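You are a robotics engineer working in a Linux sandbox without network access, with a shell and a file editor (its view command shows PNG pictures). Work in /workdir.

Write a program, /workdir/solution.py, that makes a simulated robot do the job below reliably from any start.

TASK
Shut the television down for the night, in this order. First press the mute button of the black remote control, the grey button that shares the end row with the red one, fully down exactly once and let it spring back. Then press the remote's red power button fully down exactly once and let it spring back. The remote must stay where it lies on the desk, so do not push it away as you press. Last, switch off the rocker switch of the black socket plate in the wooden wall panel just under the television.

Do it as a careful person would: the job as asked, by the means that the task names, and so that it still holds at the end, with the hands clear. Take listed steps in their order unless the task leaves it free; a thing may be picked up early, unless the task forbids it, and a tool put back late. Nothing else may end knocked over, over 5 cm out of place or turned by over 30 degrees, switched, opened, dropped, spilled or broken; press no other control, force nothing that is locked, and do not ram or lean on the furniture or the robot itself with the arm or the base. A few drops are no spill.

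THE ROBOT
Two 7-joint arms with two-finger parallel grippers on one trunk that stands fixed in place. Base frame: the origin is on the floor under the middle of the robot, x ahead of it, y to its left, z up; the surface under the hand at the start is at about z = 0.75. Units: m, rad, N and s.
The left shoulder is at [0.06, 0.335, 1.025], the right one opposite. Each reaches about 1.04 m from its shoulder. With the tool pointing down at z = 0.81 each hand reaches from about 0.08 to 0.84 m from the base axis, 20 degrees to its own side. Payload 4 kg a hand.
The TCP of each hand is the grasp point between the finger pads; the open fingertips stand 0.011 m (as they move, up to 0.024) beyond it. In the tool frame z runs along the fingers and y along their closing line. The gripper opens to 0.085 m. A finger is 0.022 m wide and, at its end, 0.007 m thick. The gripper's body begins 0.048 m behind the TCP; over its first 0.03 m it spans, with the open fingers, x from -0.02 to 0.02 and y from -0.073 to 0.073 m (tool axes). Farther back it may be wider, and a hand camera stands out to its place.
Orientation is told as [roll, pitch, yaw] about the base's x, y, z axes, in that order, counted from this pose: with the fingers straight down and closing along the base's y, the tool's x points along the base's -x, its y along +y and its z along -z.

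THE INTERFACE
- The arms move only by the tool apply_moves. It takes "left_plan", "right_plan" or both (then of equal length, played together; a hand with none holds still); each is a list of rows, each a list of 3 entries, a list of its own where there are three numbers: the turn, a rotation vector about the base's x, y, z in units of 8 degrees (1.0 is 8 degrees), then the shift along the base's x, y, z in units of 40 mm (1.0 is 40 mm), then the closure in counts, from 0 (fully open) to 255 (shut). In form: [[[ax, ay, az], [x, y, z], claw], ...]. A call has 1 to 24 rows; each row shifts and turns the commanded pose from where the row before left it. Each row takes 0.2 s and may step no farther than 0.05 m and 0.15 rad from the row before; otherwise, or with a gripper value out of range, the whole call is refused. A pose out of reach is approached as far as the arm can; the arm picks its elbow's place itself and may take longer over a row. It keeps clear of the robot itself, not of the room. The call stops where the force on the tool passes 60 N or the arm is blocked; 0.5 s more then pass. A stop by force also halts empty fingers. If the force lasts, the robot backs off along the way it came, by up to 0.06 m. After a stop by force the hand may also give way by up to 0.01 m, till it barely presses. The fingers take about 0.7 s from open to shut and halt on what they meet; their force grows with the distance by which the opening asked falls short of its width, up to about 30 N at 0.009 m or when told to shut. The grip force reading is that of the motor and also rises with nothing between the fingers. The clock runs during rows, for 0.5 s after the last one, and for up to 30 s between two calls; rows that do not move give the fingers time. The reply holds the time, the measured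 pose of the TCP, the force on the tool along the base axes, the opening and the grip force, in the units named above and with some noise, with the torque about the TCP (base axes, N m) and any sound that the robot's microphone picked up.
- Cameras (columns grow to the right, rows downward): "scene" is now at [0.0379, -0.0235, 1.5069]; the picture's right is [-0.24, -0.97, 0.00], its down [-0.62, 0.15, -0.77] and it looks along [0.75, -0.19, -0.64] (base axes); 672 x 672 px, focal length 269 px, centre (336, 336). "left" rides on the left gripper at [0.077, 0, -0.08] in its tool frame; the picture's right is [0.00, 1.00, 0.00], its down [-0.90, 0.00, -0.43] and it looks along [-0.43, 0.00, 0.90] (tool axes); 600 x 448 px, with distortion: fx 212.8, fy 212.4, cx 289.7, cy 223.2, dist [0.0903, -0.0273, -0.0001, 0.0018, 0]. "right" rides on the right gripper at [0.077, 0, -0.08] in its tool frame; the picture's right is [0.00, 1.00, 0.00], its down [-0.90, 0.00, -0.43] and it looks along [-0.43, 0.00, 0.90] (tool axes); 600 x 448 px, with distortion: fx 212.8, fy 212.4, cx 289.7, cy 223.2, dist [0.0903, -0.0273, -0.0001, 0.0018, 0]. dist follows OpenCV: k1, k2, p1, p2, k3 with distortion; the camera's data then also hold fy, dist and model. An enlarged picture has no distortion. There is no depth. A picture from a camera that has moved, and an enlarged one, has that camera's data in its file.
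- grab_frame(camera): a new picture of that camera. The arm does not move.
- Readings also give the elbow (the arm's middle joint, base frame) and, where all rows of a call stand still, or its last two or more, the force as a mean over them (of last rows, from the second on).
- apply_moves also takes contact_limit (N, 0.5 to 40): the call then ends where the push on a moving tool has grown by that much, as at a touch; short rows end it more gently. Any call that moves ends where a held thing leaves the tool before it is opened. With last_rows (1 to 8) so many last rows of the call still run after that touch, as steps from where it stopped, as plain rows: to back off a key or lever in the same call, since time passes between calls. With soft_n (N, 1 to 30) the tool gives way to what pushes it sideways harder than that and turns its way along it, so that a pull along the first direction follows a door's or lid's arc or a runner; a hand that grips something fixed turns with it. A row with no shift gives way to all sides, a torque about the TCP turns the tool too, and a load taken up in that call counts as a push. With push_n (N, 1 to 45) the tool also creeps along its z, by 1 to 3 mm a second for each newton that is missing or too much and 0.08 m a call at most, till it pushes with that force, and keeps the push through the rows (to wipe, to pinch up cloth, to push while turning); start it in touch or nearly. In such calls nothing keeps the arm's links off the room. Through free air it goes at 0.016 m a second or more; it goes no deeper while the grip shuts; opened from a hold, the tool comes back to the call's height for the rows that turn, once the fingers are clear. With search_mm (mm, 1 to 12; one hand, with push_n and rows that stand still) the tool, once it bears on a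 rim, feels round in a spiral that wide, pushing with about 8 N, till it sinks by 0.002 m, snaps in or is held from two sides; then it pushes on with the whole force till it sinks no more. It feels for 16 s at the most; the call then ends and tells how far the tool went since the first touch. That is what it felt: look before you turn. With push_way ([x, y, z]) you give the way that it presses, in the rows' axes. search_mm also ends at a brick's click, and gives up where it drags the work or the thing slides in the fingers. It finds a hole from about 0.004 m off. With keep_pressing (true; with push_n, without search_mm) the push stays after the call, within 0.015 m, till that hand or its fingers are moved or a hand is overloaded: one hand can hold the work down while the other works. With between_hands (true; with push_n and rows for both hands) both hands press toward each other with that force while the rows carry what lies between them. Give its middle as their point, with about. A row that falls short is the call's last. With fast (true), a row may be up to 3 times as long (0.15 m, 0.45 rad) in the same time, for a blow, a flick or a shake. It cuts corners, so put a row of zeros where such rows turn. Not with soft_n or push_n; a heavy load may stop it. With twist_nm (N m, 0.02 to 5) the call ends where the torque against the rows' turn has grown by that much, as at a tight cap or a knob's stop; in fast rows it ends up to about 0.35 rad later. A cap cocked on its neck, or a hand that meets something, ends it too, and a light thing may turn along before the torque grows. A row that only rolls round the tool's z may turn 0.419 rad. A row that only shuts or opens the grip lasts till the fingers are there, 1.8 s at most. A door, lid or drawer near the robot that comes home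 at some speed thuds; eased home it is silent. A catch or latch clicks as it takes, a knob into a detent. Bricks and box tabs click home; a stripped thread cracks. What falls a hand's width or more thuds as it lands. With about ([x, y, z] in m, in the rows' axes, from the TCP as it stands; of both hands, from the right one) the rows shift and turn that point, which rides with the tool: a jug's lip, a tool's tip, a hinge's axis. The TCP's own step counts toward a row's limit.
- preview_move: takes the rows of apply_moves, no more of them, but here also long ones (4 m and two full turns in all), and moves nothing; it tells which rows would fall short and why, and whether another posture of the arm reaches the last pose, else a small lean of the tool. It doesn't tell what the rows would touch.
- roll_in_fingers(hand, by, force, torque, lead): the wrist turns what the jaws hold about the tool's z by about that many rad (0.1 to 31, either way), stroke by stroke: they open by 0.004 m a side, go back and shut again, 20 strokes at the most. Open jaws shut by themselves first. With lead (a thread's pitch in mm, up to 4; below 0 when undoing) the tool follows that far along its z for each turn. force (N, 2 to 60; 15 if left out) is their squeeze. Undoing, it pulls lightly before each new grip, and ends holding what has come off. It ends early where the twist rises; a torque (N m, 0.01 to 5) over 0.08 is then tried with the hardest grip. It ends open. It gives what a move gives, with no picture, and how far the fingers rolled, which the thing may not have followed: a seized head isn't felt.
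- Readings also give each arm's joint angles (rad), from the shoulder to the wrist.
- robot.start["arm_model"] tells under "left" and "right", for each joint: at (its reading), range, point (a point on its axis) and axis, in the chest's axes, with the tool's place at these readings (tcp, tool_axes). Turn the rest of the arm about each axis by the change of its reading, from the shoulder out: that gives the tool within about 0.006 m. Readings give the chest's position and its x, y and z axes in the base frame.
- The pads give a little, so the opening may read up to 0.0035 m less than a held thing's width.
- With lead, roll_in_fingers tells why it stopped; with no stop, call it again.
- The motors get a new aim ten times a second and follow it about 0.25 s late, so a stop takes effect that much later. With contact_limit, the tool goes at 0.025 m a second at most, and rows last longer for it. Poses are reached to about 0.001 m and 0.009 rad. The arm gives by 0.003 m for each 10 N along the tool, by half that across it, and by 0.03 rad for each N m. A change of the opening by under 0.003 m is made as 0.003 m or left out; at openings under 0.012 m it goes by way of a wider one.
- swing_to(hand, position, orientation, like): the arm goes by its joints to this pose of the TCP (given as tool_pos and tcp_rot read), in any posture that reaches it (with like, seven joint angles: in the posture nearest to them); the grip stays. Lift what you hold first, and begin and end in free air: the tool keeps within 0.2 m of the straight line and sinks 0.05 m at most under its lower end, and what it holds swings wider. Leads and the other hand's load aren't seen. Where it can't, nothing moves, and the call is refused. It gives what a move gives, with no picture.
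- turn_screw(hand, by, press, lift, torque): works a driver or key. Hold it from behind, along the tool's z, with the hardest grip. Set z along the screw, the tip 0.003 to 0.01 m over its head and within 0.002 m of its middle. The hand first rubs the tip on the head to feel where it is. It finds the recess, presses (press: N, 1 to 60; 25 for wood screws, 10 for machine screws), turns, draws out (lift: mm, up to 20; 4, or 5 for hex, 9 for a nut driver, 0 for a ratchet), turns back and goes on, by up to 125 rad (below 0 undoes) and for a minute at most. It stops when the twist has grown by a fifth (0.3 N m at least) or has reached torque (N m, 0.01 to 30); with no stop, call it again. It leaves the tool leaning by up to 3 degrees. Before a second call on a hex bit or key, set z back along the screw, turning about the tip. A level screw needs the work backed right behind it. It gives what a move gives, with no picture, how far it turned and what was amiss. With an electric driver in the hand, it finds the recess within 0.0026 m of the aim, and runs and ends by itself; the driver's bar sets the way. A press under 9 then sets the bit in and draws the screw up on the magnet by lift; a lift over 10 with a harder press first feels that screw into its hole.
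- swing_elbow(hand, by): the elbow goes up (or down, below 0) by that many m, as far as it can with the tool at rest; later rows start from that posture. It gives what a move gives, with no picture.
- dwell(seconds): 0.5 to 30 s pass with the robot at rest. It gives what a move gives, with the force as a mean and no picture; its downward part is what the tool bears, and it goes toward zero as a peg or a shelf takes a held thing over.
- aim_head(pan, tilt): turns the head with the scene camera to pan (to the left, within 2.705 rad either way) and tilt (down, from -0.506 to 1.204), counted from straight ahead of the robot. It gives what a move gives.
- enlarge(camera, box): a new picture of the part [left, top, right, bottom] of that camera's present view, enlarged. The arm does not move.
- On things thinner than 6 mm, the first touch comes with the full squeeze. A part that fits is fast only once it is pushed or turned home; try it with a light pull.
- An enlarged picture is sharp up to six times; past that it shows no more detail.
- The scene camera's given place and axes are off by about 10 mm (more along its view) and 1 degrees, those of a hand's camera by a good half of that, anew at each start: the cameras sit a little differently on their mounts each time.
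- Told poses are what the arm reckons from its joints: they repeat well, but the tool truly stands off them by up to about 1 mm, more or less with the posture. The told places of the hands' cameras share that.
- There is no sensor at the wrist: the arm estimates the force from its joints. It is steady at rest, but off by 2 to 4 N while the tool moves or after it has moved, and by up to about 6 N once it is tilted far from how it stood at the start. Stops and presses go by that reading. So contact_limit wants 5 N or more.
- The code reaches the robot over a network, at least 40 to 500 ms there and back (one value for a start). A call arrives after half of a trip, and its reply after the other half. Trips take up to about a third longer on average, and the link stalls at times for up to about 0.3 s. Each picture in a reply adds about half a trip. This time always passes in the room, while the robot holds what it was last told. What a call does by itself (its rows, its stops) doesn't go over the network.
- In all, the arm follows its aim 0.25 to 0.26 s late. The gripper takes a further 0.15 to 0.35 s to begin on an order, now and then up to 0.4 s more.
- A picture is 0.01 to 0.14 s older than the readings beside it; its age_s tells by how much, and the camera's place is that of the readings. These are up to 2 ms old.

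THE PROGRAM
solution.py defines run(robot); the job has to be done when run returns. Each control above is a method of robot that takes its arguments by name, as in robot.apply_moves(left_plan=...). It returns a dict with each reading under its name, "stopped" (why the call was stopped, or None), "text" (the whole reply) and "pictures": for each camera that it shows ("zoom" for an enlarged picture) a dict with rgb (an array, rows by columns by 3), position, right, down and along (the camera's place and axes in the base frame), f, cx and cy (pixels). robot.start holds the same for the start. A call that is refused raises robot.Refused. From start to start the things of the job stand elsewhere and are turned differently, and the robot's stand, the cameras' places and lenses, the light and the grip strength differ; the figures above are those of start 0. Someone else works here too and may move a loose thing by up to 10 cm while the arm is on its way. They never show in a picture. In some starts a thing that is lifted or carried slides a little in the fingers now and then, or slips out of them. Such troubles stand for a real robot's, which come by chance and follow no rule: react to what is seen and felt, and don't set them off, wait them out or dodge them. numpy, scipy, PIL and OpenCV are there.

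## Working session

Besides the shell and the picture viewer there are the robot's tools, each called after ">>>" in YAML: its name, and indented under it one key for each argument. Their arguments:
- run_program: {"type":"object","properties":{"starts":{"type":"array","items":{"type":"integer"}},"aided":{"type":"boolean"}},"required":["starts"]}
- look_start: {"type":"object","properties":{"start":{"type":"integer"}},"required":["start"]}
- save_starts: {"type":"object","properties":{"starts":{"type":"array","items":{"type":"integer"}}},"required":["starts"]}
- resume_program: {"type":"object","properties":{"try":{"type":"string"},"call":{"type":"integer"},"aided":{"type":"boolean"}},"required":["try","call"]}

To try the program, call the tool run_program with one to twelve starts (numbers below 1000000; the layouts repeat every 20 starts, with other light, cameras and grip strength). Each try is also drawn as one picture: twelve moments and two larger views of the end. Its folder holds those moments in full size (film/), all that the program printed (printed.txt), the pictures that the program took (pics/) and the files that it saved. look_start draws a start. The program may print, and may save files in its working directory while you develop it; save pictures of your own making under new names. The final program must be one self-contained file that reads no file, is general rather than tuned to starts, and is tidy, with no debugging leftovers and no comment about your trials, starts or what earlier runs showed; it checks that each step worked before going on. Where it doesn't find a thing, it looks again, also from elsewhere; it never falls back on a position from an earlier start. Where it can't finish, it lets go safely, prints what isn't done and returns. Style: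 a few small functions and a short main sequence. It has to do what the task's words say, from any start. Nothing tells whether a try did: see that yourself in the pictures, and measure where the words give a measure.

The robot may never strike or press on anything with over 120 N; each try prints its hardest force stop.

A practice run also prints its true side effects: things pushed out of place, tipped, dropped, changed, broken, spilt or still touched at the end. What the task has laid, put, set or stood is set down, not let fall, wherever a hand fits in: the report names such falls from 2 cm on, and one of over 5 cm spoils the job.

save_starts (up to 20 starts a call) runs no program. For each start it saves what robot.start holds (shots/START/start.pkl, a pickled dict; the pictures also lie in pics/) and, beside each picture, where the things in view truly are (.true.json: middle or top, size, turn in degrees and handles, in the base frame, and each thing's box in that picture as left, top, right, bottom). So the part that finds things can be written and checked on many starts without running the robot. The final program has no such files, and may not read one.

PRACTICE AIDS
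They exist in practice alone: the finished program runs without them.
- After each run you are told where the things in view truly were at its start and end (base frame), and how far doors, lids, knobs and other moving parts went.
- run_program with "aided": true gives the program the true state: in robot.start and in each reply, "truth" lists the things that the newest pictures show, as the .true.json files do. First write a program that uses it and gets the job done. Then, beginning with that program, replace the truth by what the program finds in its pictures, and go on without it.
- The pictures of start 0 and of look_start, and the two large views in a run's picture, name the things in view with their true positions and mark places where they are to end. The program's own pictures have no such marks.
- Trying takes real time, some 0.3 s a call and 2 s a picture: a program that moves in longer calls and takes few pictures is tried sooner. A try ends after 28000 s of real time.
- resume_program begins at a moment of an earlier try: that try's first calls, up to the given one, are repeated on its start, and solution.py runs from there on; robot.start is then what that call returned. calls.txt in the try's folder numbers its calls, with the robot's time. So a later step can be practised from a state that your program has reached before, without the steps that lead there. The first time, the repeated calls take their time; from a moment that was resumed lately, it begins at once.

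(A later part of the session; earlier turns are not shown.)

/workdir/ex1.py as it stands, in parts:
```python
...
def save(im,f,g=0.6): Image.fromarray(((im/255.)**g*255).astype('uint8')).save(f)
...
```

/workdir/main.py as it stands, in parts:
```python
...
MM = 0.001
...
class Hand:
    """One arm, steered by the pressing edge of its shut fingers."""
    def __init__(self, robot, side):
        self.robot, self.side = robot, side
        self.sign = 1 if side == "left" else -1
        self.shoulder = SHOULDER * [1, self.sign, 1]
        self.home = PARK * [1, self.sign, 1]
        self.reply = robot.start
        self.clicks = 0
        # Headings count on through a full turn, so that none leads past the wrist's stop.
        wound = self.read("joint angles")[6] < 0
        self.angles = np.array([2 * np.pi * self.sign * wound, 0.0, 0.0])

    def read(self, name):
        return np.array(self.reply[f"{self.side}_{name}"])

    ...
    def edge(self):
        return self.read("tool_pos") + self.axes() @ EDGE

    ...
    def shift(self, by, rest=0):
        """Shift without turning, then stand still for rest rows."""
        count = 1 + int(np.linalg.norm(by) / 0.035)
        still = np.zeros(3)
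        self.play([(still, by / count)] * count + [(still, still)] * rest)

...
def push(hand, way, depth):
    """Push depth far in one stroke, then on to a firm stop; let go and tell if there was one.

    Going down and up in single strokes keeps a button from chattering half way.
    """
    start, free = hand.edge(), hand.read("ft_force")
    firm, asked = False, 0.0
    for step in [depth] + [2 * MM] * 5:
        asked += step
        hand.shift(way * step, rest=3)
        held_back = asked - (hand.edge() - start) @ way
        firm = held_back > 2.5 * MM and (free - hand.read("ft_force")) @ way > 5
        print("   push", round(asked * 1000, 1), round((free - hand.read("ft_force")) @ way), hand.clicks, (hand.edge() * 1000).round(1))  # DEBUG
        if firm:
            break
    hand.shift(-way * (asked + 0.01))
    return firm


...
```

>>> run_program:
  starts: [20,21,22,43,47,48,36]

```text
start 20: the program ran to its end; ended at 115 s after 72 calls; force stops 0; side effects: none; picture: runs/016_start20/film.png
truly, at the start (base frame, m): remote mute button middle [0.675, -0.032, 0.769], slid to -0.0 (shut 0.0, open 0.002); remote power button middle [0.651, -0.039, 0.769], slid to -0.0 (shut 0.0, open 0.002); spare socket switch middle [0.941, -0.153, 0.814], turned to 14.0 degrees (shut 0.0, open 14.0); television remote middle [0.68, -0.097, 0.759], turned 16.0 degrees; mug middle [0.6, -0.285, 0.792], turned -140.0 degrees; teaspoon middle [0.5, -0.345, 0.757], turned 94.0 degrees; teaspoon middle [0.455, -0.35, 0.757], turned 98.0 degrees; tea caddy lid middle [0.587, -0.515, 0.791], turned to -0.0 degrees (shut 0.0, open 100.0); tea caddy middle [0.59, -0.515, 0.768], turned -90.0 degrees; used tea bag middle [0.445, -0.525,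 0.759]; tea bag dish middle [0.445, -0.525, 0.758], turned -90.0 degrees; mug middle [0.56, -0.145, 0.792], turned -125.0 degrees; lid middle [0.835, -0.32, 0.96], turned -80.0 degrees; lid middle [0.83, -0.43, 0.96], turned -110.0 degrees; coaster middle [0.33, -0.32, 0.753], turned -78.0 degrees; instant coffee pot middle [0.725, -0.355, 0.771], turned -90.0 degrees
truly, at the end (base frame, m): remote mute button middle [0.674, -0.032, 0.769], slid to -0.0 (shut 0.0, open 0.002); remote power button middle [0.65, -0.04, 0.769], slid to -0.0 (shut 0.0, open 0.002); spare socket switch middle [0.941, -0.153, 0.814], turned to -0.0 degrees (shut 0.0, open 14.0); television remote middle [0.68, -0.097, 0.759], turned 17.0 degrees; used tea bag middle [0.445, -0.525, 0.759]; tea bag dish middle [0.445, -0.525, 0.758], turned -90.0 degrees; coaster middle [0.33, -0.32, 0.753], turned -78.0 degrees; teaspoon middle [0.455, -0.35, 0.757], turned 98.0 degrees; tea caddy lid middle [0.587, -0.515, 0.791], turned to -0.0 degrees (shut 0.0, open 100.0); teaspoon middle [0.5, -0.345, 0.757], turned 94.0 degrees; tea caddy middle [0.59, -0.515, 0.768], turned -90.0 degrees
truly, parts that move: remote mute button slides from 0 (shut) to 2 (open) mm: -0 at the start, -0 to 2 on the way, -0 at the end; remote power button slides from 0 (shut) to 2 (open) mm: -0 at the start, -0 to 2 on the way, -0 at the end; spare socket switch turns from 0 (shut) to 14 (open) degrees: 14 at the start, -0 to 14 on the way, -0 at the end; tea caddy lid turns from 0 (shut) to 100 (open) degrees: -0 at the start, -0 to -0 on the way, -0 at the end; remote number one button slides from 0 (shut) to 2 (open) mm: -0 at the start, -0 to -0 on the way, -0 at the end; remote number four button slides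 from 0 (shut) to 2 (open) mm: -0 at the start, -0 to -0 on the way, -0 at the end; remote number seven button slides from 0 (shut) to 2 (open) mm: -0 at the start, -0 to -0 on the way, -0 at the end; remote volume up button slides from 0 (shut) to 2 (open) mm: -0 at the start, -0 to -0 on the way, -0 at the end
   guess [ 0.667 -0.016  0.771  0.314] right [-152.   22.    0.]
   view 5 [16, 16, 16, 16, 16] [663.6 -34.8 771.  270.1] 0.32
   confirm 11 11 0.8
   confirm 1 1 0.3
   push 13.0 8 1 [675.7 -31.1 768.6]
mute button pressed
   confirm 16 16 0.8
   confirm 8 8 1.3
   push 13.0 6 1 [651.9 -37.6 768.6]
power button pressed
   plate [ 0.924 -0.133  0.845  0.   ] right [  0. -50.   0.]
   view 5 [1, 1, 1, 1, 1] [ 935.8 -152.4  828.9    0. ] 0.12
   push 13.0 7 1 [ 939.5 -153.4  826.9]
   push 15.0 13 1 [ 939.6 -153.4  826.9]
   after [1.64 0.11]
socket switched off

start 21: the program ran to its end; ended at 88 s after 69 calls; force stops 0; side effects: none; picture: runs/016_start21/film.png
truly, at the start (base frame, m): remote mute button middle [0.369, 0.069, 0.769], slid to -0.0 (shut 0.0, open 0.002); remote power button middle [0.366, 0.044, 0.769], slid to -0.0 (shut 0.0, open 0.002); spare socket switch middle [0.941, -0.203, 0.814], turned to 14.0 degrees (shut 0.0, open 14.0); television remote middle [0.431, 0.049, 0.759], turned 83.0 degrees; mug middle [0.56, -0.195, 0.792], turned -125.0 degrees; mug middle [0.6, -0.335, 0.792], turned -140.0 degrees; spray bottle middle [0.615, 0.264, 0.853], turned -165.0 degrees; teaspoon middle [0.5, -0.395, 0.757], turned 94.0 degrees; teaspoon middle [0.455, -0.4, 0.757], turned 98.0 degrees; remote channel down button middle [0.465, 0.058, 0.769], slid to -0.0 (shut 0.0, open 0.002); remote channel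 up button middle [0.448, 0.06, 0.769], slid to -0.0 (shut 0.0, open 0.002); remote number nine button middle [0.414, 0.064, 0.769], slid to -0.0 (shut 0.0, open 0.002); remote volume down button middle [0.462, 0.033, 0.769], slid to -0.0 (shut 0.0, open 0.002); remote number zero button middle [0.426, 0.05, 0.769], slid to -0.0 (shut 0.0, open 0.002); remote volume up button middle [0.445, 0.035, 0.769], slid to -0.0 (shut 0.0, open 0.002); remote number six button middle [0.4, 0.065, 0.769], slid to -0.0 (shut 0.0, open 0.002)
truly, at the end (base frame, m): spare socket switch middle [0.941, -0.203, 0.814], turned to -0.0 degrees (shut 0.0, open 14.0); television remote middle [0.43, 0.05, 0.759], turned 83.0 degrees; used tea bag middle [0.445, -0.575, 0.759]; coaster middle [0.33, -0.37, 0.753], turned -78.0 degrees; tea bag dish middle [0.445, -0.575, 0.758], turned -90.0 degrees; teaspoon middle [0.455, -0.4, 0.757], turned 98.0 degrees; teaspoon middle [0.5, -0.395, 0.757], turned 94.0 degrees; tea caddy lid middle [0.587, -0.565, 0.791], turned to -0.0 degrees (shut 0.0, open 100.0); tea caddy middle [0.59, -0.565, 0.768], turned -90.0 degrees
truly, parts that move: remote mute button slides from 0 (shut) to 2 (open) mm: -0 at the start, -0 to 2 on the way, -0 at the end; remote power button slides from 0 (shut) to 2 (open) mm: -0 at the start, -0 to 2 on the way, -0 at the end; spare socket switch turns from 0 (shut) to 14 (open) degrees: 14 at the start, -0 to 14 on the way, -0 at the end; remote channel down button slides from 0 (shut) to 2 (open) mm: -0 at the start, -0 to -0 on the way, -0 at the end; remote channel up button slides from 0 (shut) to 2 (open) mm: -0 at the start, -0 to -0 on the way, -0 at the end; remote number nine button slides from 0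 (shut) to 2 (open) mm: -0 at the start, -0 to -0 on the way, -0 at the end; remote volume down button slides from 0 (shut) to 2 (open) mm: -0 at the start, -0 to -0 on the way, -0 at the end; remote number zero button slides from 0 (shut) to 2 (open) mm: -0 at the start, -0 to -0 on the way, -0 at the end
   guess [0.363 0.041 0.771 1.449] left [91. 22.  0.]
   view 5 [16, 16, 16, 16, 16] [ 367.4   57.1  771.6 1455.1] 0.25
   confirm 16 16 0.6
   confirm 12 12 0.8
   push 13.0 10 1 [369.1  70.8 768.8]
mute button pressed
   confirm 12 12 0.8
   confirm 6 6 0.6
   push 13.0 10 1 [366.7  45.7 768.9]
power button pressed
   plate [ 0.9   -0.222  0.846  0.   ] right [  0. -50.   0.]
   view 5 [1, 1, 1, 1, 1] [ 933.5 -204.9  829.2    0. ] 0.24
   push 13.0 0 1 [ 939.  -205.7  826.1]
   push 15.0 6 1 [ 939.  -205.6  826.2]
   after [1.4  0.34]
socket switched off

start 22: the program ran to its end; ended at 81 s after 65 calls; force stops 0; side effects: none; picture: runs/016_start22/film.png
truly, at the start (base frame, m): remote mute button middle [0.696, 0.096, 0.769], slid to -0.0 (shut 0.0, open 0.002); remote power button middle [0.717, 0.11, 0.769], slid to -0.0 (shut 0.0, open 0.002); spare socket switch middle [0.991, -0.153, 0.814], turned to 14.0 degrees (shut 0.0, open 14.0); television remote middle [0.672, 0.157, 0.759], turned -148.0 degrees; mug middle [0.61, -0.145, 0.792], turned -125.0 degrees; spray bottle middle [0.665, 0.314, 0.853], turned -165.0 degrees; remote channel down button middle [0.644, 0.178, 0.769], slid to -0.0 (shut 0.0, open 0.002); mug middle [0.65, -0.285, 0.792], turned -140.0 degrees; teaspoon middle [0.505, -0.35, 0.757], turned 98.0 degrees; teaspoon middle [0.55, -0.345, 0.757], turned 94.0 degrees; remote channel up button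 middle [0.653, 0.164, 0.769], slid to -0.0 (shut 0.0, open 0.002); remote volume down button middle [0.665, 0.192, 0.769], slid to -0.0 (shut 0.0, open 0.002); remote volume up button middle [0.674, 0.177, 0.769], slid to -0.0 (shut 0.0, open 0.002); remote number zero button middle [0.675, 0.153, 0.769], slid to -0.0 (shut 0.0, open 0.002); coaster middle [0.38, -0.32, 0.753], turned -78.0 degrees; remote number nine button middle [0.672, 0.134, 0.769], slid to -0.0 (shut 0.0, open 0.002)
truly, at the end (base frame, m): remote mute button middle [0.693, 0.097, 0.769], slid to -0.0 (shut 0.0, open 0.002); spare socket switch middle [0.991, -0.153, 0.814], turned to -0.0 degrees (shut 0.0, open 14.0); television remote middle [0.67, 0.157, 0.759], turned -148.0 degrees; used tea bag middle [0.495, -0.525, 0.759]; tea bag dish middle [0.495, -0.525, 0.758], turned -90.0 degrees; coaster middle [0.38, -0.32, 0.753], turned -78.0 degrees; teaspoon middle [0.505, -0.35, 0.757], turned 98.0 degrees; tea caddy lid middle [0.637, -0.515, 0.791], turned to -0.0 degrees (shut 0.0, open 100.0)
truly, parts that move: remote mute button slides from 0 (shut) to 2 (open) mm: -0 at the start, -0 to 2 on the way, -0 at the end; remote power button slides from 0 (shut) to 2 (open) mm: -0 at the start, -0 to 2 on the way, -0 at the end; spare socket switch turns from 0 (shut) to 14 (open) degrees: 14 at the start, -0 to 14 on the way, -0 at the end; remote channel down button slides from 0 (shut) to 2 (open) mm: -0 at the start, -0 to -0 on the way, -0 at the end; remote channel up button slides from 0 (shut) to 2 (open) mm: -0 at the start, -0 to -0 on the way, -0 at the end; remote volume down button slides from 0 (shut) to 2 (open) mm: -0 at the start, -0 to -0 on the way, -0 at the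 end; remote volume up button slides from 0 (shut) to 2 (open) mm: -0 at the start, -0 to -0 on the way, -0 at the end; remote number zero button slides from 0 (shut) to 2 (open) mm: -0 at the start, -0 to -0 on the way, -0 at the end
   guess [0.697 0.106 0.771 3.665] left [160.  22.   0.]
   view 5 [16, 16, 16, 16, 14] [ 706.6  101.8  772.9 3691.1] 0.32
   confirm 11 11 1.7
   confirm 2 2 0.8
   push 13.0 4 1 [695.3  95.8 769.2]
   push 15.0 7 1 [695.4  95.7 769.1]
mute button pressed
   confirm 2 2 0.8
   confirm 0 0 0
   push 13.0 6 1 [716.6 108.4 769.2]
power button pressed
   plate [ 0.95  -0.153  0.839  0.   ] right [  0. -50.   0.]
   view 5 [1, 1, 1, 1, 1] [ 985.7 -153.2  826.3   -0. ] 0.14
   push 13.0 12 1 [ 988.7 -153.8  824.6]
   after [1.87 0.44]
socket switched off

start 43: the program ran to its end; ended at 114 s after 70 calls; force stops 0; side effects: none; picture: runs/016_start43/film.png
truly, at the start (base frame, m): remote mute button middle [0.542, -0.033, 0.769], slid to -0.0 (shut 0.0, open 0.002); remote power button middle [0.566, -0.027, 0.769], slid to -0.0 (shut 0.0, open 0.002); spare socket switch middle [0.941, -0.153, 0.814], turned to 14.0 degrees (shut 0.0, open 14.0); television remote middle [0.539, 0.031, 0.759], turned -166.0 degrees; mug middle [0.6, -0.285, 0.792], turned -140.0 degrees; teaspoon middle [0.5, -0.345, 0.757], turned 94.0 degrees; teaspoon middle [0.455, -0.35, 0.757], turned 98.0 degrees; tea caddy lid middle [0.587, -0.515, 0.791], turned to -0.0 degrees (shut 0.0, open 100.0); tea caddy middle [0.59, -0.515, 0.768], turned -90.0 degrees; instant coffee pot middle [0.725, -0.355, 0.771], turned -90.0 degrees; used tea bag middle [0.445, -0.525, 0.759]; tea bag dish middle [0.445, -0.525, 0.758], turned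 -90.0 degrees; mug middle [0.56, -0.145, 0.792], turned -125.0 degrees; coaster middle [0.33, -0.32, 0.753], turned -78.0 degrees; sugar pot middle [0.725, -0.245, 0.771], turned -90.0 degrees; lid middle [0.835, -0.32, 0.96], turned -80.0 degrees
truly, at the end (base frame, m): remote mute button middle [0.542, -0.034, 0.769], slid to -0.0 (shut 0.0, open 0.002); remote power button middle [0.566, -0.028, 0.769], slid to -0.0 (shut 0.0, open 0.002); spare socket switch middle [0.941, -0.153, 0.814], turned to -0.0 degrees (shut 0.0, open 14.0); television remote middle [0.539, 0.031, 0.759], turned -166.0 degrees; used tea bag middle [0.445, -0.525, 0.759]; tea bag dish middle [0.445, -0.525, 0.758], turned -90.0 degrees; coaster middle [0.33, -0.32, 0.753], turned -78.0 degrees; teaspoon middle [0.455, -0.35, 0.757], turned 98.0 degrees; tea caddy lid middle [0.587, -0.515, 0.791], turned to -0.0 degrees (shut 0.0, open 100.0); spray trigger middle [0.637, 0.32, 0.917], turned to -0.0 degrees (shut 0.0, open 20.0); teaspoon middle [0.5, -0.345, 0.757], turned 94.0 degrees; tea caddy middle [0.59, -0.515, 0.768], turned -90.0 degrees
truly, parts that move: remote mute button slides from 0 (shut) to 2 (open) mm: -0 at the start, -0 to 2 on the way, -0 at the end; remote power button slides from 0 (shut) to 2 (open) mm: -0 at the start, -0 to 2 on the way, -0 at the end; spare socket switch turns from 0 (shut) to 14 (open) degrees: 14 at the start, -0 to 14 on the way, -0 at the end; tea caddy lid turns from 0 (shut) to 100 (open) degrees: -0 at the start, -0 to -0 on the way, -0 at the end; spray trigger turns from 0 (shut) to 20 (open) degrees: -0 at the start, -0 to -0 on the way, -0 at the end; remote number two button slides from 0 (shut) to 2 (open) mm: -0 at the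 start, -0 to -0 on the way, -0 at the end; remote number one button slides from 0 (shut) to 2 (open) mm: -0 at the start, -0 to -0 on the way, -0 at the end; remote number three button slides from 0 (shut) to 2 (open) mm: -0 at the start, -0 to -0 on the way, -0 at the end
   guess [ 0.566 -0.042  0.771  3.368] right [-150.   22.    0.]
   view 5 [16, 16, 16, 16, 16] [ 553.5  -31.   771.1 3382.5] 0.41
   confirm 16 16 0.6
   confirm 13 13 0.8
   push 13.0 8 1 [541.3 -34.5 768.8]
mute button pressed
   confirm 14 14 1.1
   confirm 9 9 1.1
   push 13.0 9 1 [565.9 -27.8 768.6]
power button pressed
   plate [ 0.941 -0.172  0.838  0.   ] right [  0. -50.   0.]
   view 5 [1, 1, 1, 1, 1] [ 935.7 -154.8  827.8    0. ] 0.11
   push 13.0 6 1 [ 939.4 -154.7  825.3]
   push 15.0 12 1 [ 939.4 -154.6  825.2]
   after [1.8  0.26]
socket switched off

start 47: the program ran to its end; ended at 140 s after 93 calls; force stops 0; side effects: none; picture: runs/016_start47/film.png
truly, at the start (base frame, m): spare socket switch middle [0.991, -0.153, 0.814], turned to 14.0 degrees (shut 0.0, open 14.0); television remote middle [0.307, -0.053, 0.759], turned -6.0 degrees; teaspoon middle [0.505, -0.35, 0.757], turned 98.0 degrees; teaspoon middle [0.55, -0.345, 0.757], turned 94.0 degrees; spray bottle middle [0.665, 0.314, 0.853], turned -165.0 degrees; mug middle [0.65, -0.285, 0.792], turned -140.0 degrees; coaster middle [0.38, -0.32, 0.753], turned -78.0 degrees; tea caddy lid middle [0.637, -0.515, 0.791], turned to -0.0 degrees (shut 0.0, open 100.0); used tea bag middle [0.495, -0.525, 0.759]; tea bag dish middle [0.495, -0.525, 0.758], turned -90.0 degrees; tea caddy middle [0.64, -0.515, 0.768], turned -90.0 degrees; mug middle [0.61, -0.145, 0.792], turned -125.0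 degrees; remote number nine button middle [0.322, -0.035, 0.769], slid to -0.0 (shut 0.0, open 0.002); middle desk drawer middle [0.47, 0.148, 0.628], slid to 0.0 (shut 0.0, open 0.35); remote channel up button middle [0.318, -0.07, 0.769], slid to -0.0 (shut 0.0, open 0.002); remote channel down button middle [0.316, -0.087, 0.769], slid to -0.0 (shut 0.0, open 0.002)
truly, at the end (base frame, m): remote mute button middle [0.332, 0.009, 0.769], slid to -0.0 (shut 0.0, open 0.002); spare socket switch middle [0.991, -0.153, 0.814], turned to -0.0 degrees (shut 0.0, open 14.0); television remote middle [0.31, -0.052, 0.759], turned -8.0 degrees; used tea bag middle [0.495, -0.525, 0.759]; tea bag dish middle [0.495, -0.525, 0.758], turned -90.0 degrees; coaster middle [0.38, -0.32, 0.753], turned -78.0 degrees; teaspoon middle [0.505, -0.35, 0.757], turned 98.0 degrees; tea caddy lid middle [0.637, -0.515, 0.791], turned to -0.0 degrees (shut 0.0, open 100.0); teaspoon middle [0.55, -0.345, 0.757], turned 94.0 degrees
truly, parts that move: spare socket switch turns from 0 (shut) to 14 (open) degrees: 14 at the start, -0 to 14 on the way, -0 at the end; tea caddy lid turns from 0 (shut) to 100 (open) degrees: -0 at the start, -0 to -0 on the way, -0 at the end; remote number nine button slides from 0 (shut) to 2 (open) mm: -0 at the start, -0 to -0 on the way, -0 at the end; middle desk drawer slides from 0 (shut) to 350 (open) mm: 0 at the start, 0 to 0 on the way, 0 at the end; remote channel up button slides from 0 (shut) to 2 (open) mm: -0 at the start, -0 to -0 on the way, -0 at the end; remote channel down button slides from 0 (shut) to 2 (open) mm: -0 at the start, -0 to -0 on the way, -0 at the end; remote mute button slides from 0 (shut) to 2 (open) mm: -0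 at the start, -0 to 2 on the way, -0 at the end; remote power button slides from 0 (shut) to 2 (open) mm: -0 at the start, -0 to 2 on the way, -0 at the end
   guess [0.326 0.012 0.771 6.178] left [85. 22.  0.]
   view 5 [16, 16, 16, 16, 16] [ 313.2   10.5  770.6 6189. ] 0.23
   confirm 16 16 1.1
   confirm 12 12 1.7
   push 13.0 11 1 [325.6  10.7 768.3]
mute button pressed
   confirm 2 16 3.0
trying again: the remote has been moved
   guess [0.332 0.012 0.771 6.126] left [85. 22.  0.]
   view 5 [16, 16, 16, 16, 16] [ 320.    10.7  772.1 6136.1] 0.25
   confirm 16 16 0.6
   confirm 12 12 1.0
   push 13.0 10 1 [307.8  12.6 768.6]
power button pressed
   plate [ 0.977 -0.159  0.832  0.   ] right [  0. -50.   0.]
   view 5 [1, 1, 1, 1, 1] [ 985.5 -153.9  828.7   -0. ] 0.33
   push 13.0 8 1 [ 989.4 -153.   826.5]
   push 15.0 11 1 [ 989.4 -153.   826.5]
   after [1.35 0.42]
socket switched off

start 48: the program ran to its end; ended at 87 s after 68 calls; force stops 0; side effects: none; picture: runs/016_start48/film.png
truly, at the start (base frame, m): remote mute button middle [0.32, 0.112, 0.769], slid to -0.0 (shut 0.0, open 0.002); remote power button middle [0.307, 0.09, 0.769], slid to -0.0 (shut 0.0, open 0.002); spare socket switch middle [0.991, -0.153, 0.814], turned to 14.0 degrees (shut 0.0, open 14.0); television remote middle [0.369, 0.07, 0.759], turned 61.0 degrees; spray bottle middle [0.665, 0.314, 0.853], turned -165.0 degrees; teaspoon middle [0.505, -0.35, 0.757], turned 98.0 degrees; teaspoon middle [0.55, -0.345, 0.757], turned 94.0 degrees; remote channel down button middle [0.404, 0.065, 0.769], slid to -0.0 (shut 0.0, open 0.002); remote channel up button middle [0.389, 0.073, 0.769], slid to -0.0 (shut 0.0, open 0.002); mug middle [0.61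, -0.145, 0.792], turned -125.0 degrees; remote number nine button middle [0.359, 0.09, 0.769], slid to -0.0 (shut 0.0, open 0.002); mug middle [0.65, -0.285, 0.792], turned -140.0 degrees; remote number six button middle [0.347, 0.097, 0.769], slid to -0.0 (shut 0.0, open 0.002); remote number three button middle [0.334, 0.104, 0.769], slid to -0.0 (shut 0.0, open 0.002); remote number zero button middle [0.365, 0.072, 0.769], slid to -0.0 (shut 0.0, open 0.002); coaster middle [0.38, -0.32, 0.753], turned -78.0 degrees
truly, at the end (base frame, m): spare socket switch middle [0.991, -0.153, 0.814], turned to -0.0 degrees (shut 0.0, open 14.0); television remote middle [0.367, 0.071, 0.759], turned 61.0 degrees; used tea bag middle [0.495, -0.525, 0.759]; tea bag dish middle [0.495, -0.525, 0.758], turned -90.0 degrees; coaster middle [0.38, -0.32, 0.753], turned -78.0 degrees; teaspoon middle [0.505, -0.35, 0.757], turned 98.0 degrees; tea caddy lid middle [0.637, -0.515, 0.791], turned to -0.0 degrees (shut 0.0, open 100.0); teaspoon middle [0.55, -0.345, 0.757], turned 94.0 degrees
truly, parts that move: remote mute button slides from 0 (shut) to 2 (open) mm: -0 at the start, -0 to 2 on the way, -0 at the end; remote power button slides from 0 (shut) to 2 (open) mm: -0 at the start, -0 to 2 on the way, -0 at the end; spare socket switch turns from 0 (shut) to 14 (open) degrees: 14 at the start, -0 to 14 on the way, -0 at the end; remote channel down button slides from 0 (shut) to 2 (open) mm: -0 at the start, -0 to -0 on the way, -0 at the end; remote channel up button slides from 0 (shut) to 2 (open) mm: -0 at the start, -0 to -0 on the way, -0 at the end; remote number nine button slides from 0 (shut) to 2 (open) mm: -0 at the start, -0 to -0 on the way, -0 at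 the end; remote number six button slides from 0 (shut) to 2 (open) mm: -0 at the start, -0 to -0 on the way, -0 at the end; remote number three button slides from 0 (shut) to 2 (open) mm: -0 at the start, -0 to -0 on the way, -0 at the end
   guess [0.305 0.101 0.771 1.065] left [46. 22.  0.]
   view 5 [16, 16, 16, 16, 16] [ 313.2  100.6  771.4 1052. ] 0.29
   confirm 16 16 0.5
   confirm 9 9 0.8
   push 13.0 11 1 [320.7 113.2 768.6]
mute button pressed
   confirm 11 11 1.9
   confirm 1 1 0.6
   push 13.0 11 1 [308.   90.5 768.7]
power button pressed
   plate [ 0.958 -0.157  0.832  0.   ] right [  0. -50.   0.]
   view 5 [1, 1, 1, 1, 1] [ 985.7 -154.   828.3   -0. ] 0.18
   push 13.0 10 1 [ 989.4 -154.3  826.6]
   push 15.0 16 1 [ 989.4 -154.3  826.6]
   after [2.15 1.67]
socket switched off

start 36: the program ran to its end; ended at 101 s after 71 calls; force stops 0; side effects: none; picture: runs/016_start36/film.png
truly, at the start (base frame, m): remote mute button middle [0.383, -0.013, 0.769], slid to -0.0 (shut 0.0, open 0.002); remote power button middle [0.378, 0.011, 0.769], slid to -0.0 (shut 0.0, open 0.002); spare socket switch middle [0.941, -0.153, 0.814], turned to 14.0 degrees (shut 0.0, open 14.0); television remote middle [0.318, -0.014, 0.759], turned -79.0 degrees; mug middle [0.6, -0.285, 0.792], turned -140.0 degrees; mug middle [0.56, -0.145, 0.792], turned -125.0 degrees; teaspoon middle [0.5, -0.345, 0.757], turned 94.0 degrees; spray trigger middle [0.637, 0.32, 0.917], turned to -0.0 degrees (shut 0.0, open 20.0); teaspoon middle [0.455, -0.35, 0.757], turned 98.0 degrees; sugar pot middle [0.725, -0.245, 0.771], turned -90.0 degrees; instant coffee pot middle [0.725, -0.355, 0.771], turned -90.0 degrees; spray bottle middle [0.615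, 0.314, 0.853], turned -165.0 degrees; remote number one button middle [0.362, 0.008, 0.769], slid to -0.0 (shut 0.0, open 0.002); lid middle [0.835, -0.32, 0.96], turned -80.0 degrees; remote number two button middle [0.364, -0.004, 0.769], slid to -0.0 (shut 0.0, open 0.002); remote number three button middle [0.366, -0.017, 0.769], slid to -0.0 (shut 0.0, open 0.002)
truly, at the end (base frame, m): remote mute button middle [0.382, -0.015, 0.769], slid to -0.0 (shut 0.0, open 0.002); remote power button middle [0.378, 0.01, 0.769], slid to -0.0 (shut 0.0, open 0.002); spare socket switch middle [0.941, -0.153, 0.814], turned to -0.0 degrees (shut 0.0, open 14.0); television remote middle [0.318, -0.015, 0.759], turned -79.0 degrees; used tea bag middle [0.445, -0.525, 0.759]; tea bag dish middle [0.445, -0.525, 0.758], turned -90.0 degrees; coaster middle [0.33, -0.32, 0.753], turned -78.0 degrees; teaspoon middle [0.455, -0.35, 0.757], turned 98.0 degrees; tea caddy lid middle [0.587, -0.515, 0.791], turned to -0.0 degrees (shut 0.0, open 100.0); spray trigger middle [0.637, 0.32, 0.917], turned to -0.0 degrees (shut 0.0, open 20.0); teaspoon middle [0.5, -0.345, 0.757], turned 94.0 degrees; tea caddy middle [0.59, -0.515, 0.768], turned -90.0 degrees
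truly, parts that move: remote mute button slides from 0 (shut) to 2 (open) mm: -0 at the start, -0 to 2 on the way, -0 at the end; remote power button slides from 0 (shut) to 2 (open) mm: -0 at the start, -0 to 2 on the way, -0 at the end; spare socket switch turns from 0 (shut) to 14 (open) degrees: 14 at the start, -0 to 14 on the way, -0 at the end; spray trigger turns from 0 (shut) to 20 (open) degrees: -0 at the start, -0 to -0 on the way, -0 at the end; remote number one button slides from 0 (shut) to 2 (open) mm: -0 at the start, -0 to -0 on the way, -0 at the end; remote number two button slides from 0 (shut) to 2 (open) mm: -0 at the start, -0 to -0 on the way, -0 at the end; remote number three button slides from 0 (shut) to 2 (open) mm: -0 at the start, -0 to -0 on the way, -0 at the end; tea caddy lid turns from 0 (shut) to 100 (open) degrees: -0 at the start, -0 to -0 on the way, -0 at the end
   guess [ 3.800e-01 -3.000e-03  7.710e-01  4.922e+00] right [-134.   22.    0.]
   view 5 [16, 16, 16, 16, 10] [ 3.7950e+02 -7.0000e-01  7.7130e+02  4.9109e+03] 0.22
   confirm 9 9 0.8
   confirm 1 1 0.4
   push 13.0 10 1 [381.8 -12.5 768.9]
mute button pressed
   confirm 1 1 0.9
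   confirm 0 0 0
   push 13.0 9 1 [377.1  12.6 769. ]
power button pressed
   plate [ 0.916 -0.164  0.844  0.   ] right [  0. -50.   0.]
   view 5 [1, 1, 1, 1, 1] [ 934.8 -152.1  828.2   -0. ] 0.25
   push 13.0 7 1 [ 939.2 -152.6  827.1]
   push 15.0 13 1 [ 939.2 -152.6  827.1]
   after [1.61 0.04]
socket switched off
```

```bash
cd /workdir && cat runs/016_start47/calls.txt | head -50 | cut -c1-260; ls runs/016_start47/pics | head -80
```

```text
1 1.3 s apply_moves
2 6.0 s apply_moves
3 7.4 s apply_moves
4 12.9 s apply_moves
5 15.9 s apply_moves
6 17.3 s aim_head
7 17.6 s grab_frame
8 18.0 s enlarge
9 22.0 s apply_moves
10 22.2 s grab_frame
11 22.6 s enlarge
12 26.7 s apply_moves
13 26.9 s grab_frame
14 27.3 s enlarge
15 31.5 s apply_moves
16 31.8 s grab_frame
17 32.1 s enlarge
18 35.8 s apply_moves
19 36.0 s grab_frame
20 36.4 s enlarge
21 38.3 s apply_moves
22 38.5 s grab_frame
23 38.9 s enlarge
24 40.4 s apply_moves
25 40.6 s grab_frame
26 42.0 s apply_moves
27 43.4 s apply_moves
28 44.7 s apply_moves
29 44.9 s grab_frame
30 46.8 s apply_moves
31 47.7 s apply_moves
32 49.0 s apply_moves
33 49.2 s grab_frame
34 51.4 s apply_moves
35 54.7 s apply_moves
36 56.0 s aim_head
37 56.2 s grab_frame
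38 56.6 s enlarge
39 60.7 s apply_moves
40 61.0 s grab_frame
41 61.4 s enlarge
42 65.4 s apply_moves
43 65.7 s grab_frame
44 66.1 s enlarge
45 70.4 s apply_moves
46 70.6 s grab_frame
47 71.0 s enlarge
48 74.7 s apply_moves
49 74.9 s grab_frame
50 75.3 s enlarge
000_left.json
000_left.png
000_right.json
000_right.png
000_scene.json
000_scene.png
009_scene.json
009_scene.png
010_zoom.json
010_zoom.png
012_left.json
012_left.png
013_zoom.json
013_zoom.png
016_left.json
016_left.png
017_zoom.json
017_zoom.png
020_left.json
020_left.png
021_zoom.json
021_zoom.png
023_left.json
023_left.png
024_zoom.json
024_zoom.png
027_left.json
027_left.png
028_zoom.json
028_zoom.png
030_left.json
030_left.png
035_left.json
035_left.png
040_left.json
040_left.png
045_scene.json
045_scene.png
046_zoom.json
046_zoom.png
048_left.json
048_left.png
049_zoom.json
049_zoom.png
052_left.json
052_left.png
053_zoom.json
053_zoom.png
056_left.json
056_left.png
057_zoom.json
057_zoom.png
059_left.json
059_left.png
060_zoom.json
060_zoom.png
063_left.json
063_left.png
064_zoom.json
064_zoom.png
066_left.json
066_left.png
072_left.json
072_left.png
080_scene.json
080_scene.png
081_zoom.json
081_zoom.png
084_right.json
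084_right.png
085_zoom.json
085_zoom.png
088_right.json
088_right.png
089_zoom.json
089_zoom.png
091_right.json
091_right.png
092_zoom.json
092_zoom.png
```

View /workdir/runs/016_start47/film.png

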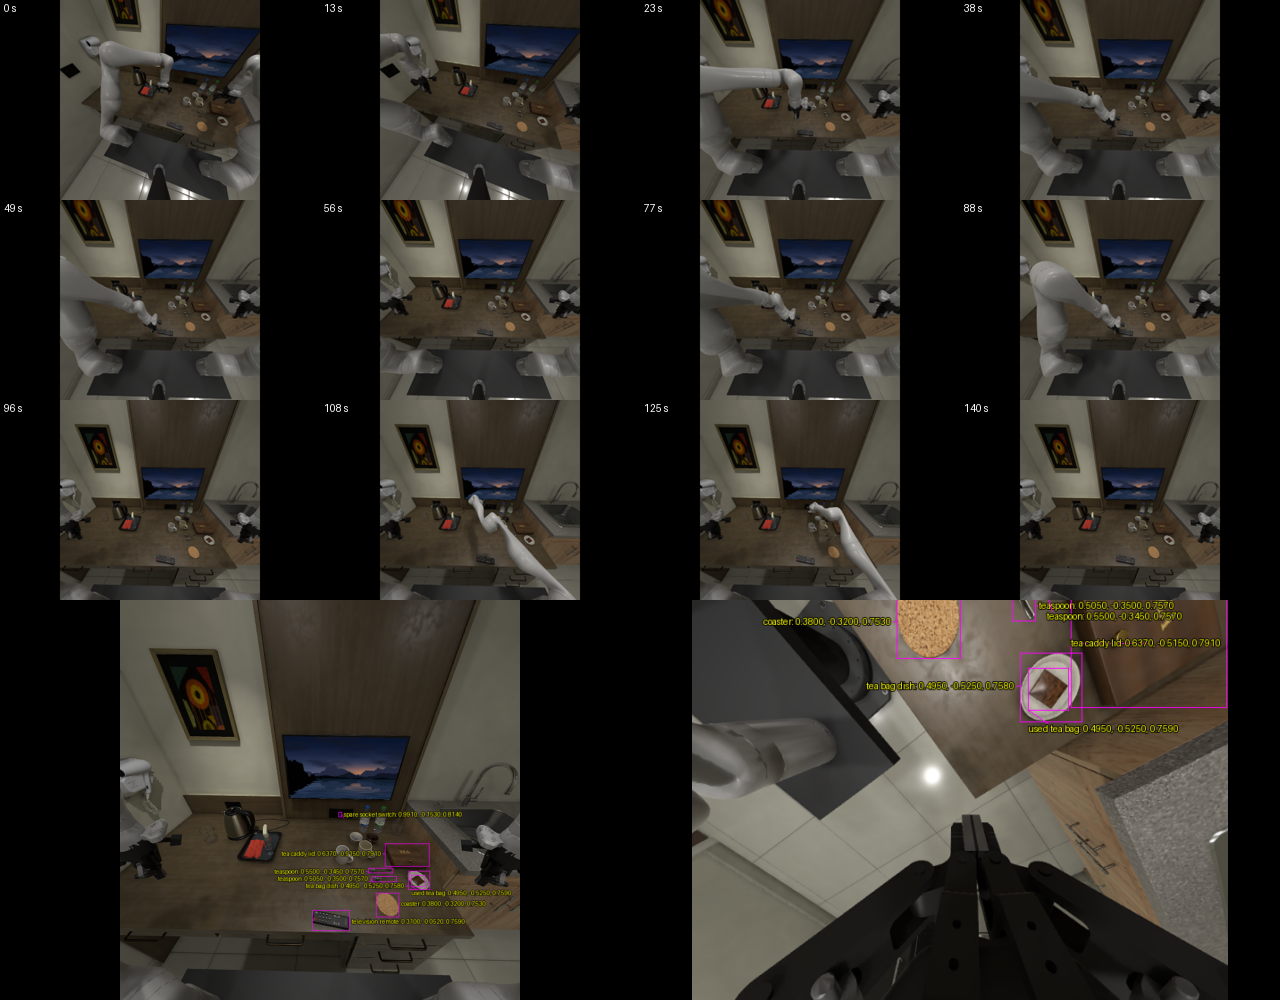

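```bash
cd /workdir && python3 - <<'E'
from PIL import Image
import numpy as np
ims=[]
for n in ('030','035','040'):
    im=Image.open(f'runs/016_start47/pics/{n}_left.png').convert('RGB').crop((190,100,390,330)).resize((600,690),Image.LANCZOS)
    a=(np.asarray(im)/255.)**0.6*255
    ims.append(a.astype(np.uint8))
Image.fromarray(np.hstack(ims)).save('v47.png')
E
```

```text
(no output)
```

View /workdir/v47.png

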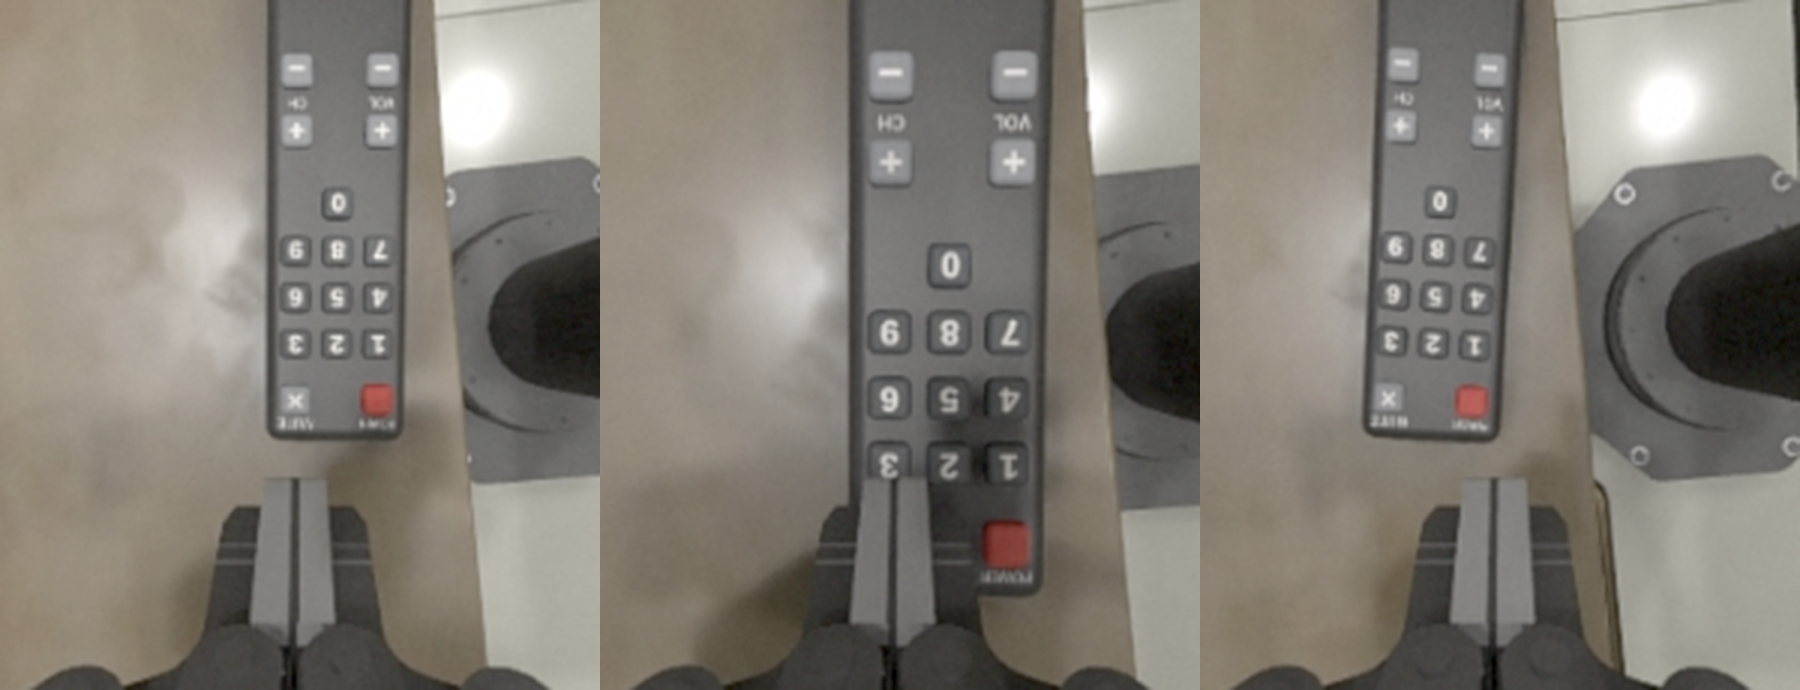

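```bash
cd /workdir && cmp solution.py main.py; cat > solution.py <<'E'
import sys
sys.path.insert(0, "/workdir")
from main import *

def show(hand, tag):
    t = [x for x in hand.reply.get("truth", []) if "mute" in str(x.get("name"))]
    print(tag, (hand.edge()*1000).round(1), hand.read("tcp_rot").round(3), hand.read("ft_force"), hand.read("joint angles"), hand.read("elbow"), hand.reply.get("clock"), hand.reply.get("heard"))

def truth(robot):
    r = robot.grab_frame(camera="left")
    for x in r.get("truth", []):
        if any(k in str(x) for k in ("television remote", "power button", "number one")):
            print("    ", str(x)[:200])

def run(robot):
    hand = Hand(robot, "left")
    hand.shift(np.zeros(3))
    show(hand, "start"); truth(robot)
    hand.shift(-Z*13*MM, rest=3)
    show(hand, "down"); truth(robot)
    hand.shift(Z*23*MM)
    show(hand, "up"); truth(robot)
E
```

```text
(no output)
```

>>> resume_program:
  try: "016_start47"
  call: 28
  aided: true

```text
start 47: the program ran to its end; ended at 49 s after 6 calls; force stops 0; side effects: none; picture: runs/017_start47/film.png
truly, at the start (base frame, m): spare socket switch middle [0.991, -0.153, 0.814], turned to 14.0 degrees (shut 0.0, open 14.0); television remote middle [0.307, -0.053, 0.759], turned -6.0 degrees; teaspoon middle [0.505, -0.35, 0.757], turned 98.0 degrees; teaspoon middle [0.55, -0.345, 0.757], turned 94.0 degrees; spray bottle middle [0.665, 0.314, 0.853], turned -165.0 degrees; mug middle [0.65, -0.285, 0.792], turned -140.0 degrees; coaster middle [0.38, -0.32, 0.753], turned -78.0 degrees; tea caddy lid middle [0.637, -0.515, 0.791], turned to -0.0 degrees (shut 0.0, open 100.0); used tea bag middle [0.495, -0.525, 0.759]; tea bag dish middle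 [0.495, -0.525, 0.758], turned -90.0 degrees; tea caddy middle [0.64, -0.515, 0.768], turned -90.0 degrees; mug middle [0.61, -0.145, 0.792], turned -125.0 degrees; remote number nine button middle [0.322, -0.035, 0.769], slid to -0.0 (shut 0.0, open 0.002); middle desk drawer middle [0.47, 0.148, 0.628], slid to 0.0 (shut 0.0, open 0.35); remote channel up button middle [0.318, -0.07, 0.769], slid to -0.0 (shut 0.0, open 0.002); remote channel down button middle [0.316, -0.087, 0.769], slid to -0.0 (shut 0.0, open 0.002)
truly, at the end (base frame, m): spare socket switch middle [0.991, -0.153, 0.814], turned to 14.0 degrees (shut 0.0, open 14.0); television remote middle [0.313, -0.053, 0.759], turned -11.0 degrees; remote number two button middle [0.322, -0.007, 0.769], slid to -0.0 (shut 0.0, open 0.002); remote number one button middle [0.31, -0.004, 0.769], slid to -0.0 (shut 0.0, open 0.002); remote number three button middle [0.335, -0.009, 0.769], slid to -0.0 (shut 0.0, open 0.002); remote number five button middle [0.32, -0.021, 0.769], slid to -0.0 (shut 0.0, open 0.002); remote number four button middle [0.307, -0.018, 0.769], slid to -0.0 (shut 0.0, open 0.002); remote number six button middle [0.332, -0.023, 0.769], slid to -0.0 (shut 0.0, open 0.002); remote number eight button middle [0.317, -0.034, 0.769], slid to -0.0 (shut 0.0, open 0.002); remote number seven button middle [0.305, -0.032, 0.769], slid to -0.0 (shut 0.0, open 0.002); remote number nine button middle [0.329, -0.037, 0.769], slid to -0.0 (shut 0.0, open 0.002); remote number zero button middle [0.314, -0.048, 0.769], slid to -0.0 (shut 0.0, open 0.002); remote volume up button middle [0.298, -0.066, 0.769], slid to -0.0 (shut 0.0, open 0.002); remote channel up button middle [0.323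, -0.071, 0.769], slid to -0.0 (shut 0.0, open 0.002); remote volume down button middle [0.295, -0.083, 0.769], slid to -0.0 (shut 0.0, open 0.002); remote channel down button middle [0.319, -0.088, 0.769], slid to -0.0 (shut 0.0, open 0.002)
truly, parts that move: spare socket switch turns from 0 (shut) to 14 (open) degrees: 14 at the start, 14 to 14 on the way, 14 at the end; tea caddy lid turns from 0 (shut) to 100 (open) degrees: -0 at the start, -0 to -0 on the way, -0 at the end; remote number nine button slides from 0 (shut) to 2 (open) mm: -0 at the start, -0 to -0 on the way, -0 at the end; middle desk drawer slides from 0 (shut) to 350 (open) mm: 0 at the start, 0 to 0 on the way, 0 at the end; remote channel up button slides from 0 (shut) to 2 (open) mm: -0 at the start, -0 to -0 on the way, -0 at the end; remote channel down button slides from 0 (shut) to 2 (open) mm: -0 at the start, -0 to -0 on the way, -0 at the end; remote power button slides from 0 (shut) to 2 (open) mm: -0 at the start, -0 to -0 on the way, -0 at the end; remote number three button slides from 0 (shut) to 2 (open) mm: -0 at the start, -0 to -0 on the way, -0 at the end
start [325.2  10.7 776.7] [-0.004  0.386  1.475] [ 1.3  0.4 -0.2] [ 0.415  0.588 -0.295  2.185 -0.744  0.241  1.731] [0.275  0.2411 1.3759] 45.6 None
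     {'name': 'remote power button', 'centre': [0.301, 0.012, 0.769], 'handles': [[0.301, 0.012, 0.771]], 'moves': 'slides', 'axis': [0.0, 0.0, -1.0], 'now': -0.0, 'shut_open': [0.0, 0.002]}
     {'name': 'television remote', 'centre': [0.307, -0.053, 0.759], 'size': [0.044, 0.155, 0.018], 'yaw': -6.0, 'tilt': 0, 'foot_top_z': [0.75, 0.768]}
     {'name': 'remote number one button', 'centre': [0.299, -0.005, 0.769], 'handles': [[0.299, -0.005, 0.771]], 'moves': 'slides', 'axis': [0.0, 0.0, -1.0], 'now': -0.0, 'shut_open': [0.0, 0.002]}
down [325.6  10.6 767.5] [-0.004  0.388  1.475] [-0.6  0.1 11. ] [ 0.393  0.62  -0.33   2.19  -0.754  0.201  1.752] [0.287 0.242 1.368] 47.5 click
     {'name': 'television remote', 'centre': [0.314, -0.053, 0.759], 'size': [0.044, 0.155, 0.018], 'yaw': -11.0, 'tilt': 0, 'foot_top_z': [0.75, 0.768]}
     {'name': 'remote number one button', 'centre': [0.31, -0.005, 0.769], 'handles': [[0.31, -0.005, 0.771]], 'moves': 'slides', 'axis': [0.0, 0.0, -1.0], 'now': -0.0, 'shut_open': [0.0, 0.002]}
up [325.9  10.1 787.1] [-0.004  0.388  1.475] [ 0.6 -0.6  0.9] [ 0.433  0.557 -0.271  2.178 -0.724  0.278  1.7  ] [0.2629 0.242  1.3831] 48.9 None
     {'name': 'television remote', 'centre': [0.313, -0.053, 0.759], 'size': [0.044, 0.155, 0.018], 'yaw': -11.0, 'tilt': 0, 'foot_top_z': [0.75, 0.768]}
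     {'name': 'remote number one button', 'centre': [0.31, -0.004, 0.769], 'handles': [[0.31, -0.004, 0.771]], 'moves': 'slides', 'axis': [0.0, 0.0, -1.0], 'now': -0.0, 'shut_open': [0.0, 0.002]}
```

```bash
cd /workdir && cat > solution.py <<'E'
import sys
sys.path.insert(0, "/workdir")
from main import *

def show(hand, tag):
    r = hand.robot.grab_frame(camera="left")
    t = {x["name"]: x for x in r.get("truth", [])}
    one = t.get("remote number one button", {}).get("centre")
    rem = t.get("television remote", {})
    print(tag, (hand.edge()*1000).round(1), hand.read("tcp_rot").round(3), hand.read("ft_force"), hand.read("joint angles"), hand.reply.get("heard"), one, rem.get("yaw"), rem.get("tilt"))

def run(robot):
    hand = Hand(robot, "left")
    hand.shift(np.zeros(3))
    show(hand, "start")
    hand.shift(-Z*5*MM, rest=1)
    show(hand, "5")
    for i in range(6, 14):
        hand.shift(-Z*MM, rest=1)
        show(hand, str(i))
    for i in range(3):
        hand.shift(-Z*0, rest=3)
        show(hand, "rest")
    hand.shift(Z*23*MM)
    show(hand, "up")
E
```

```text
(no output)
```

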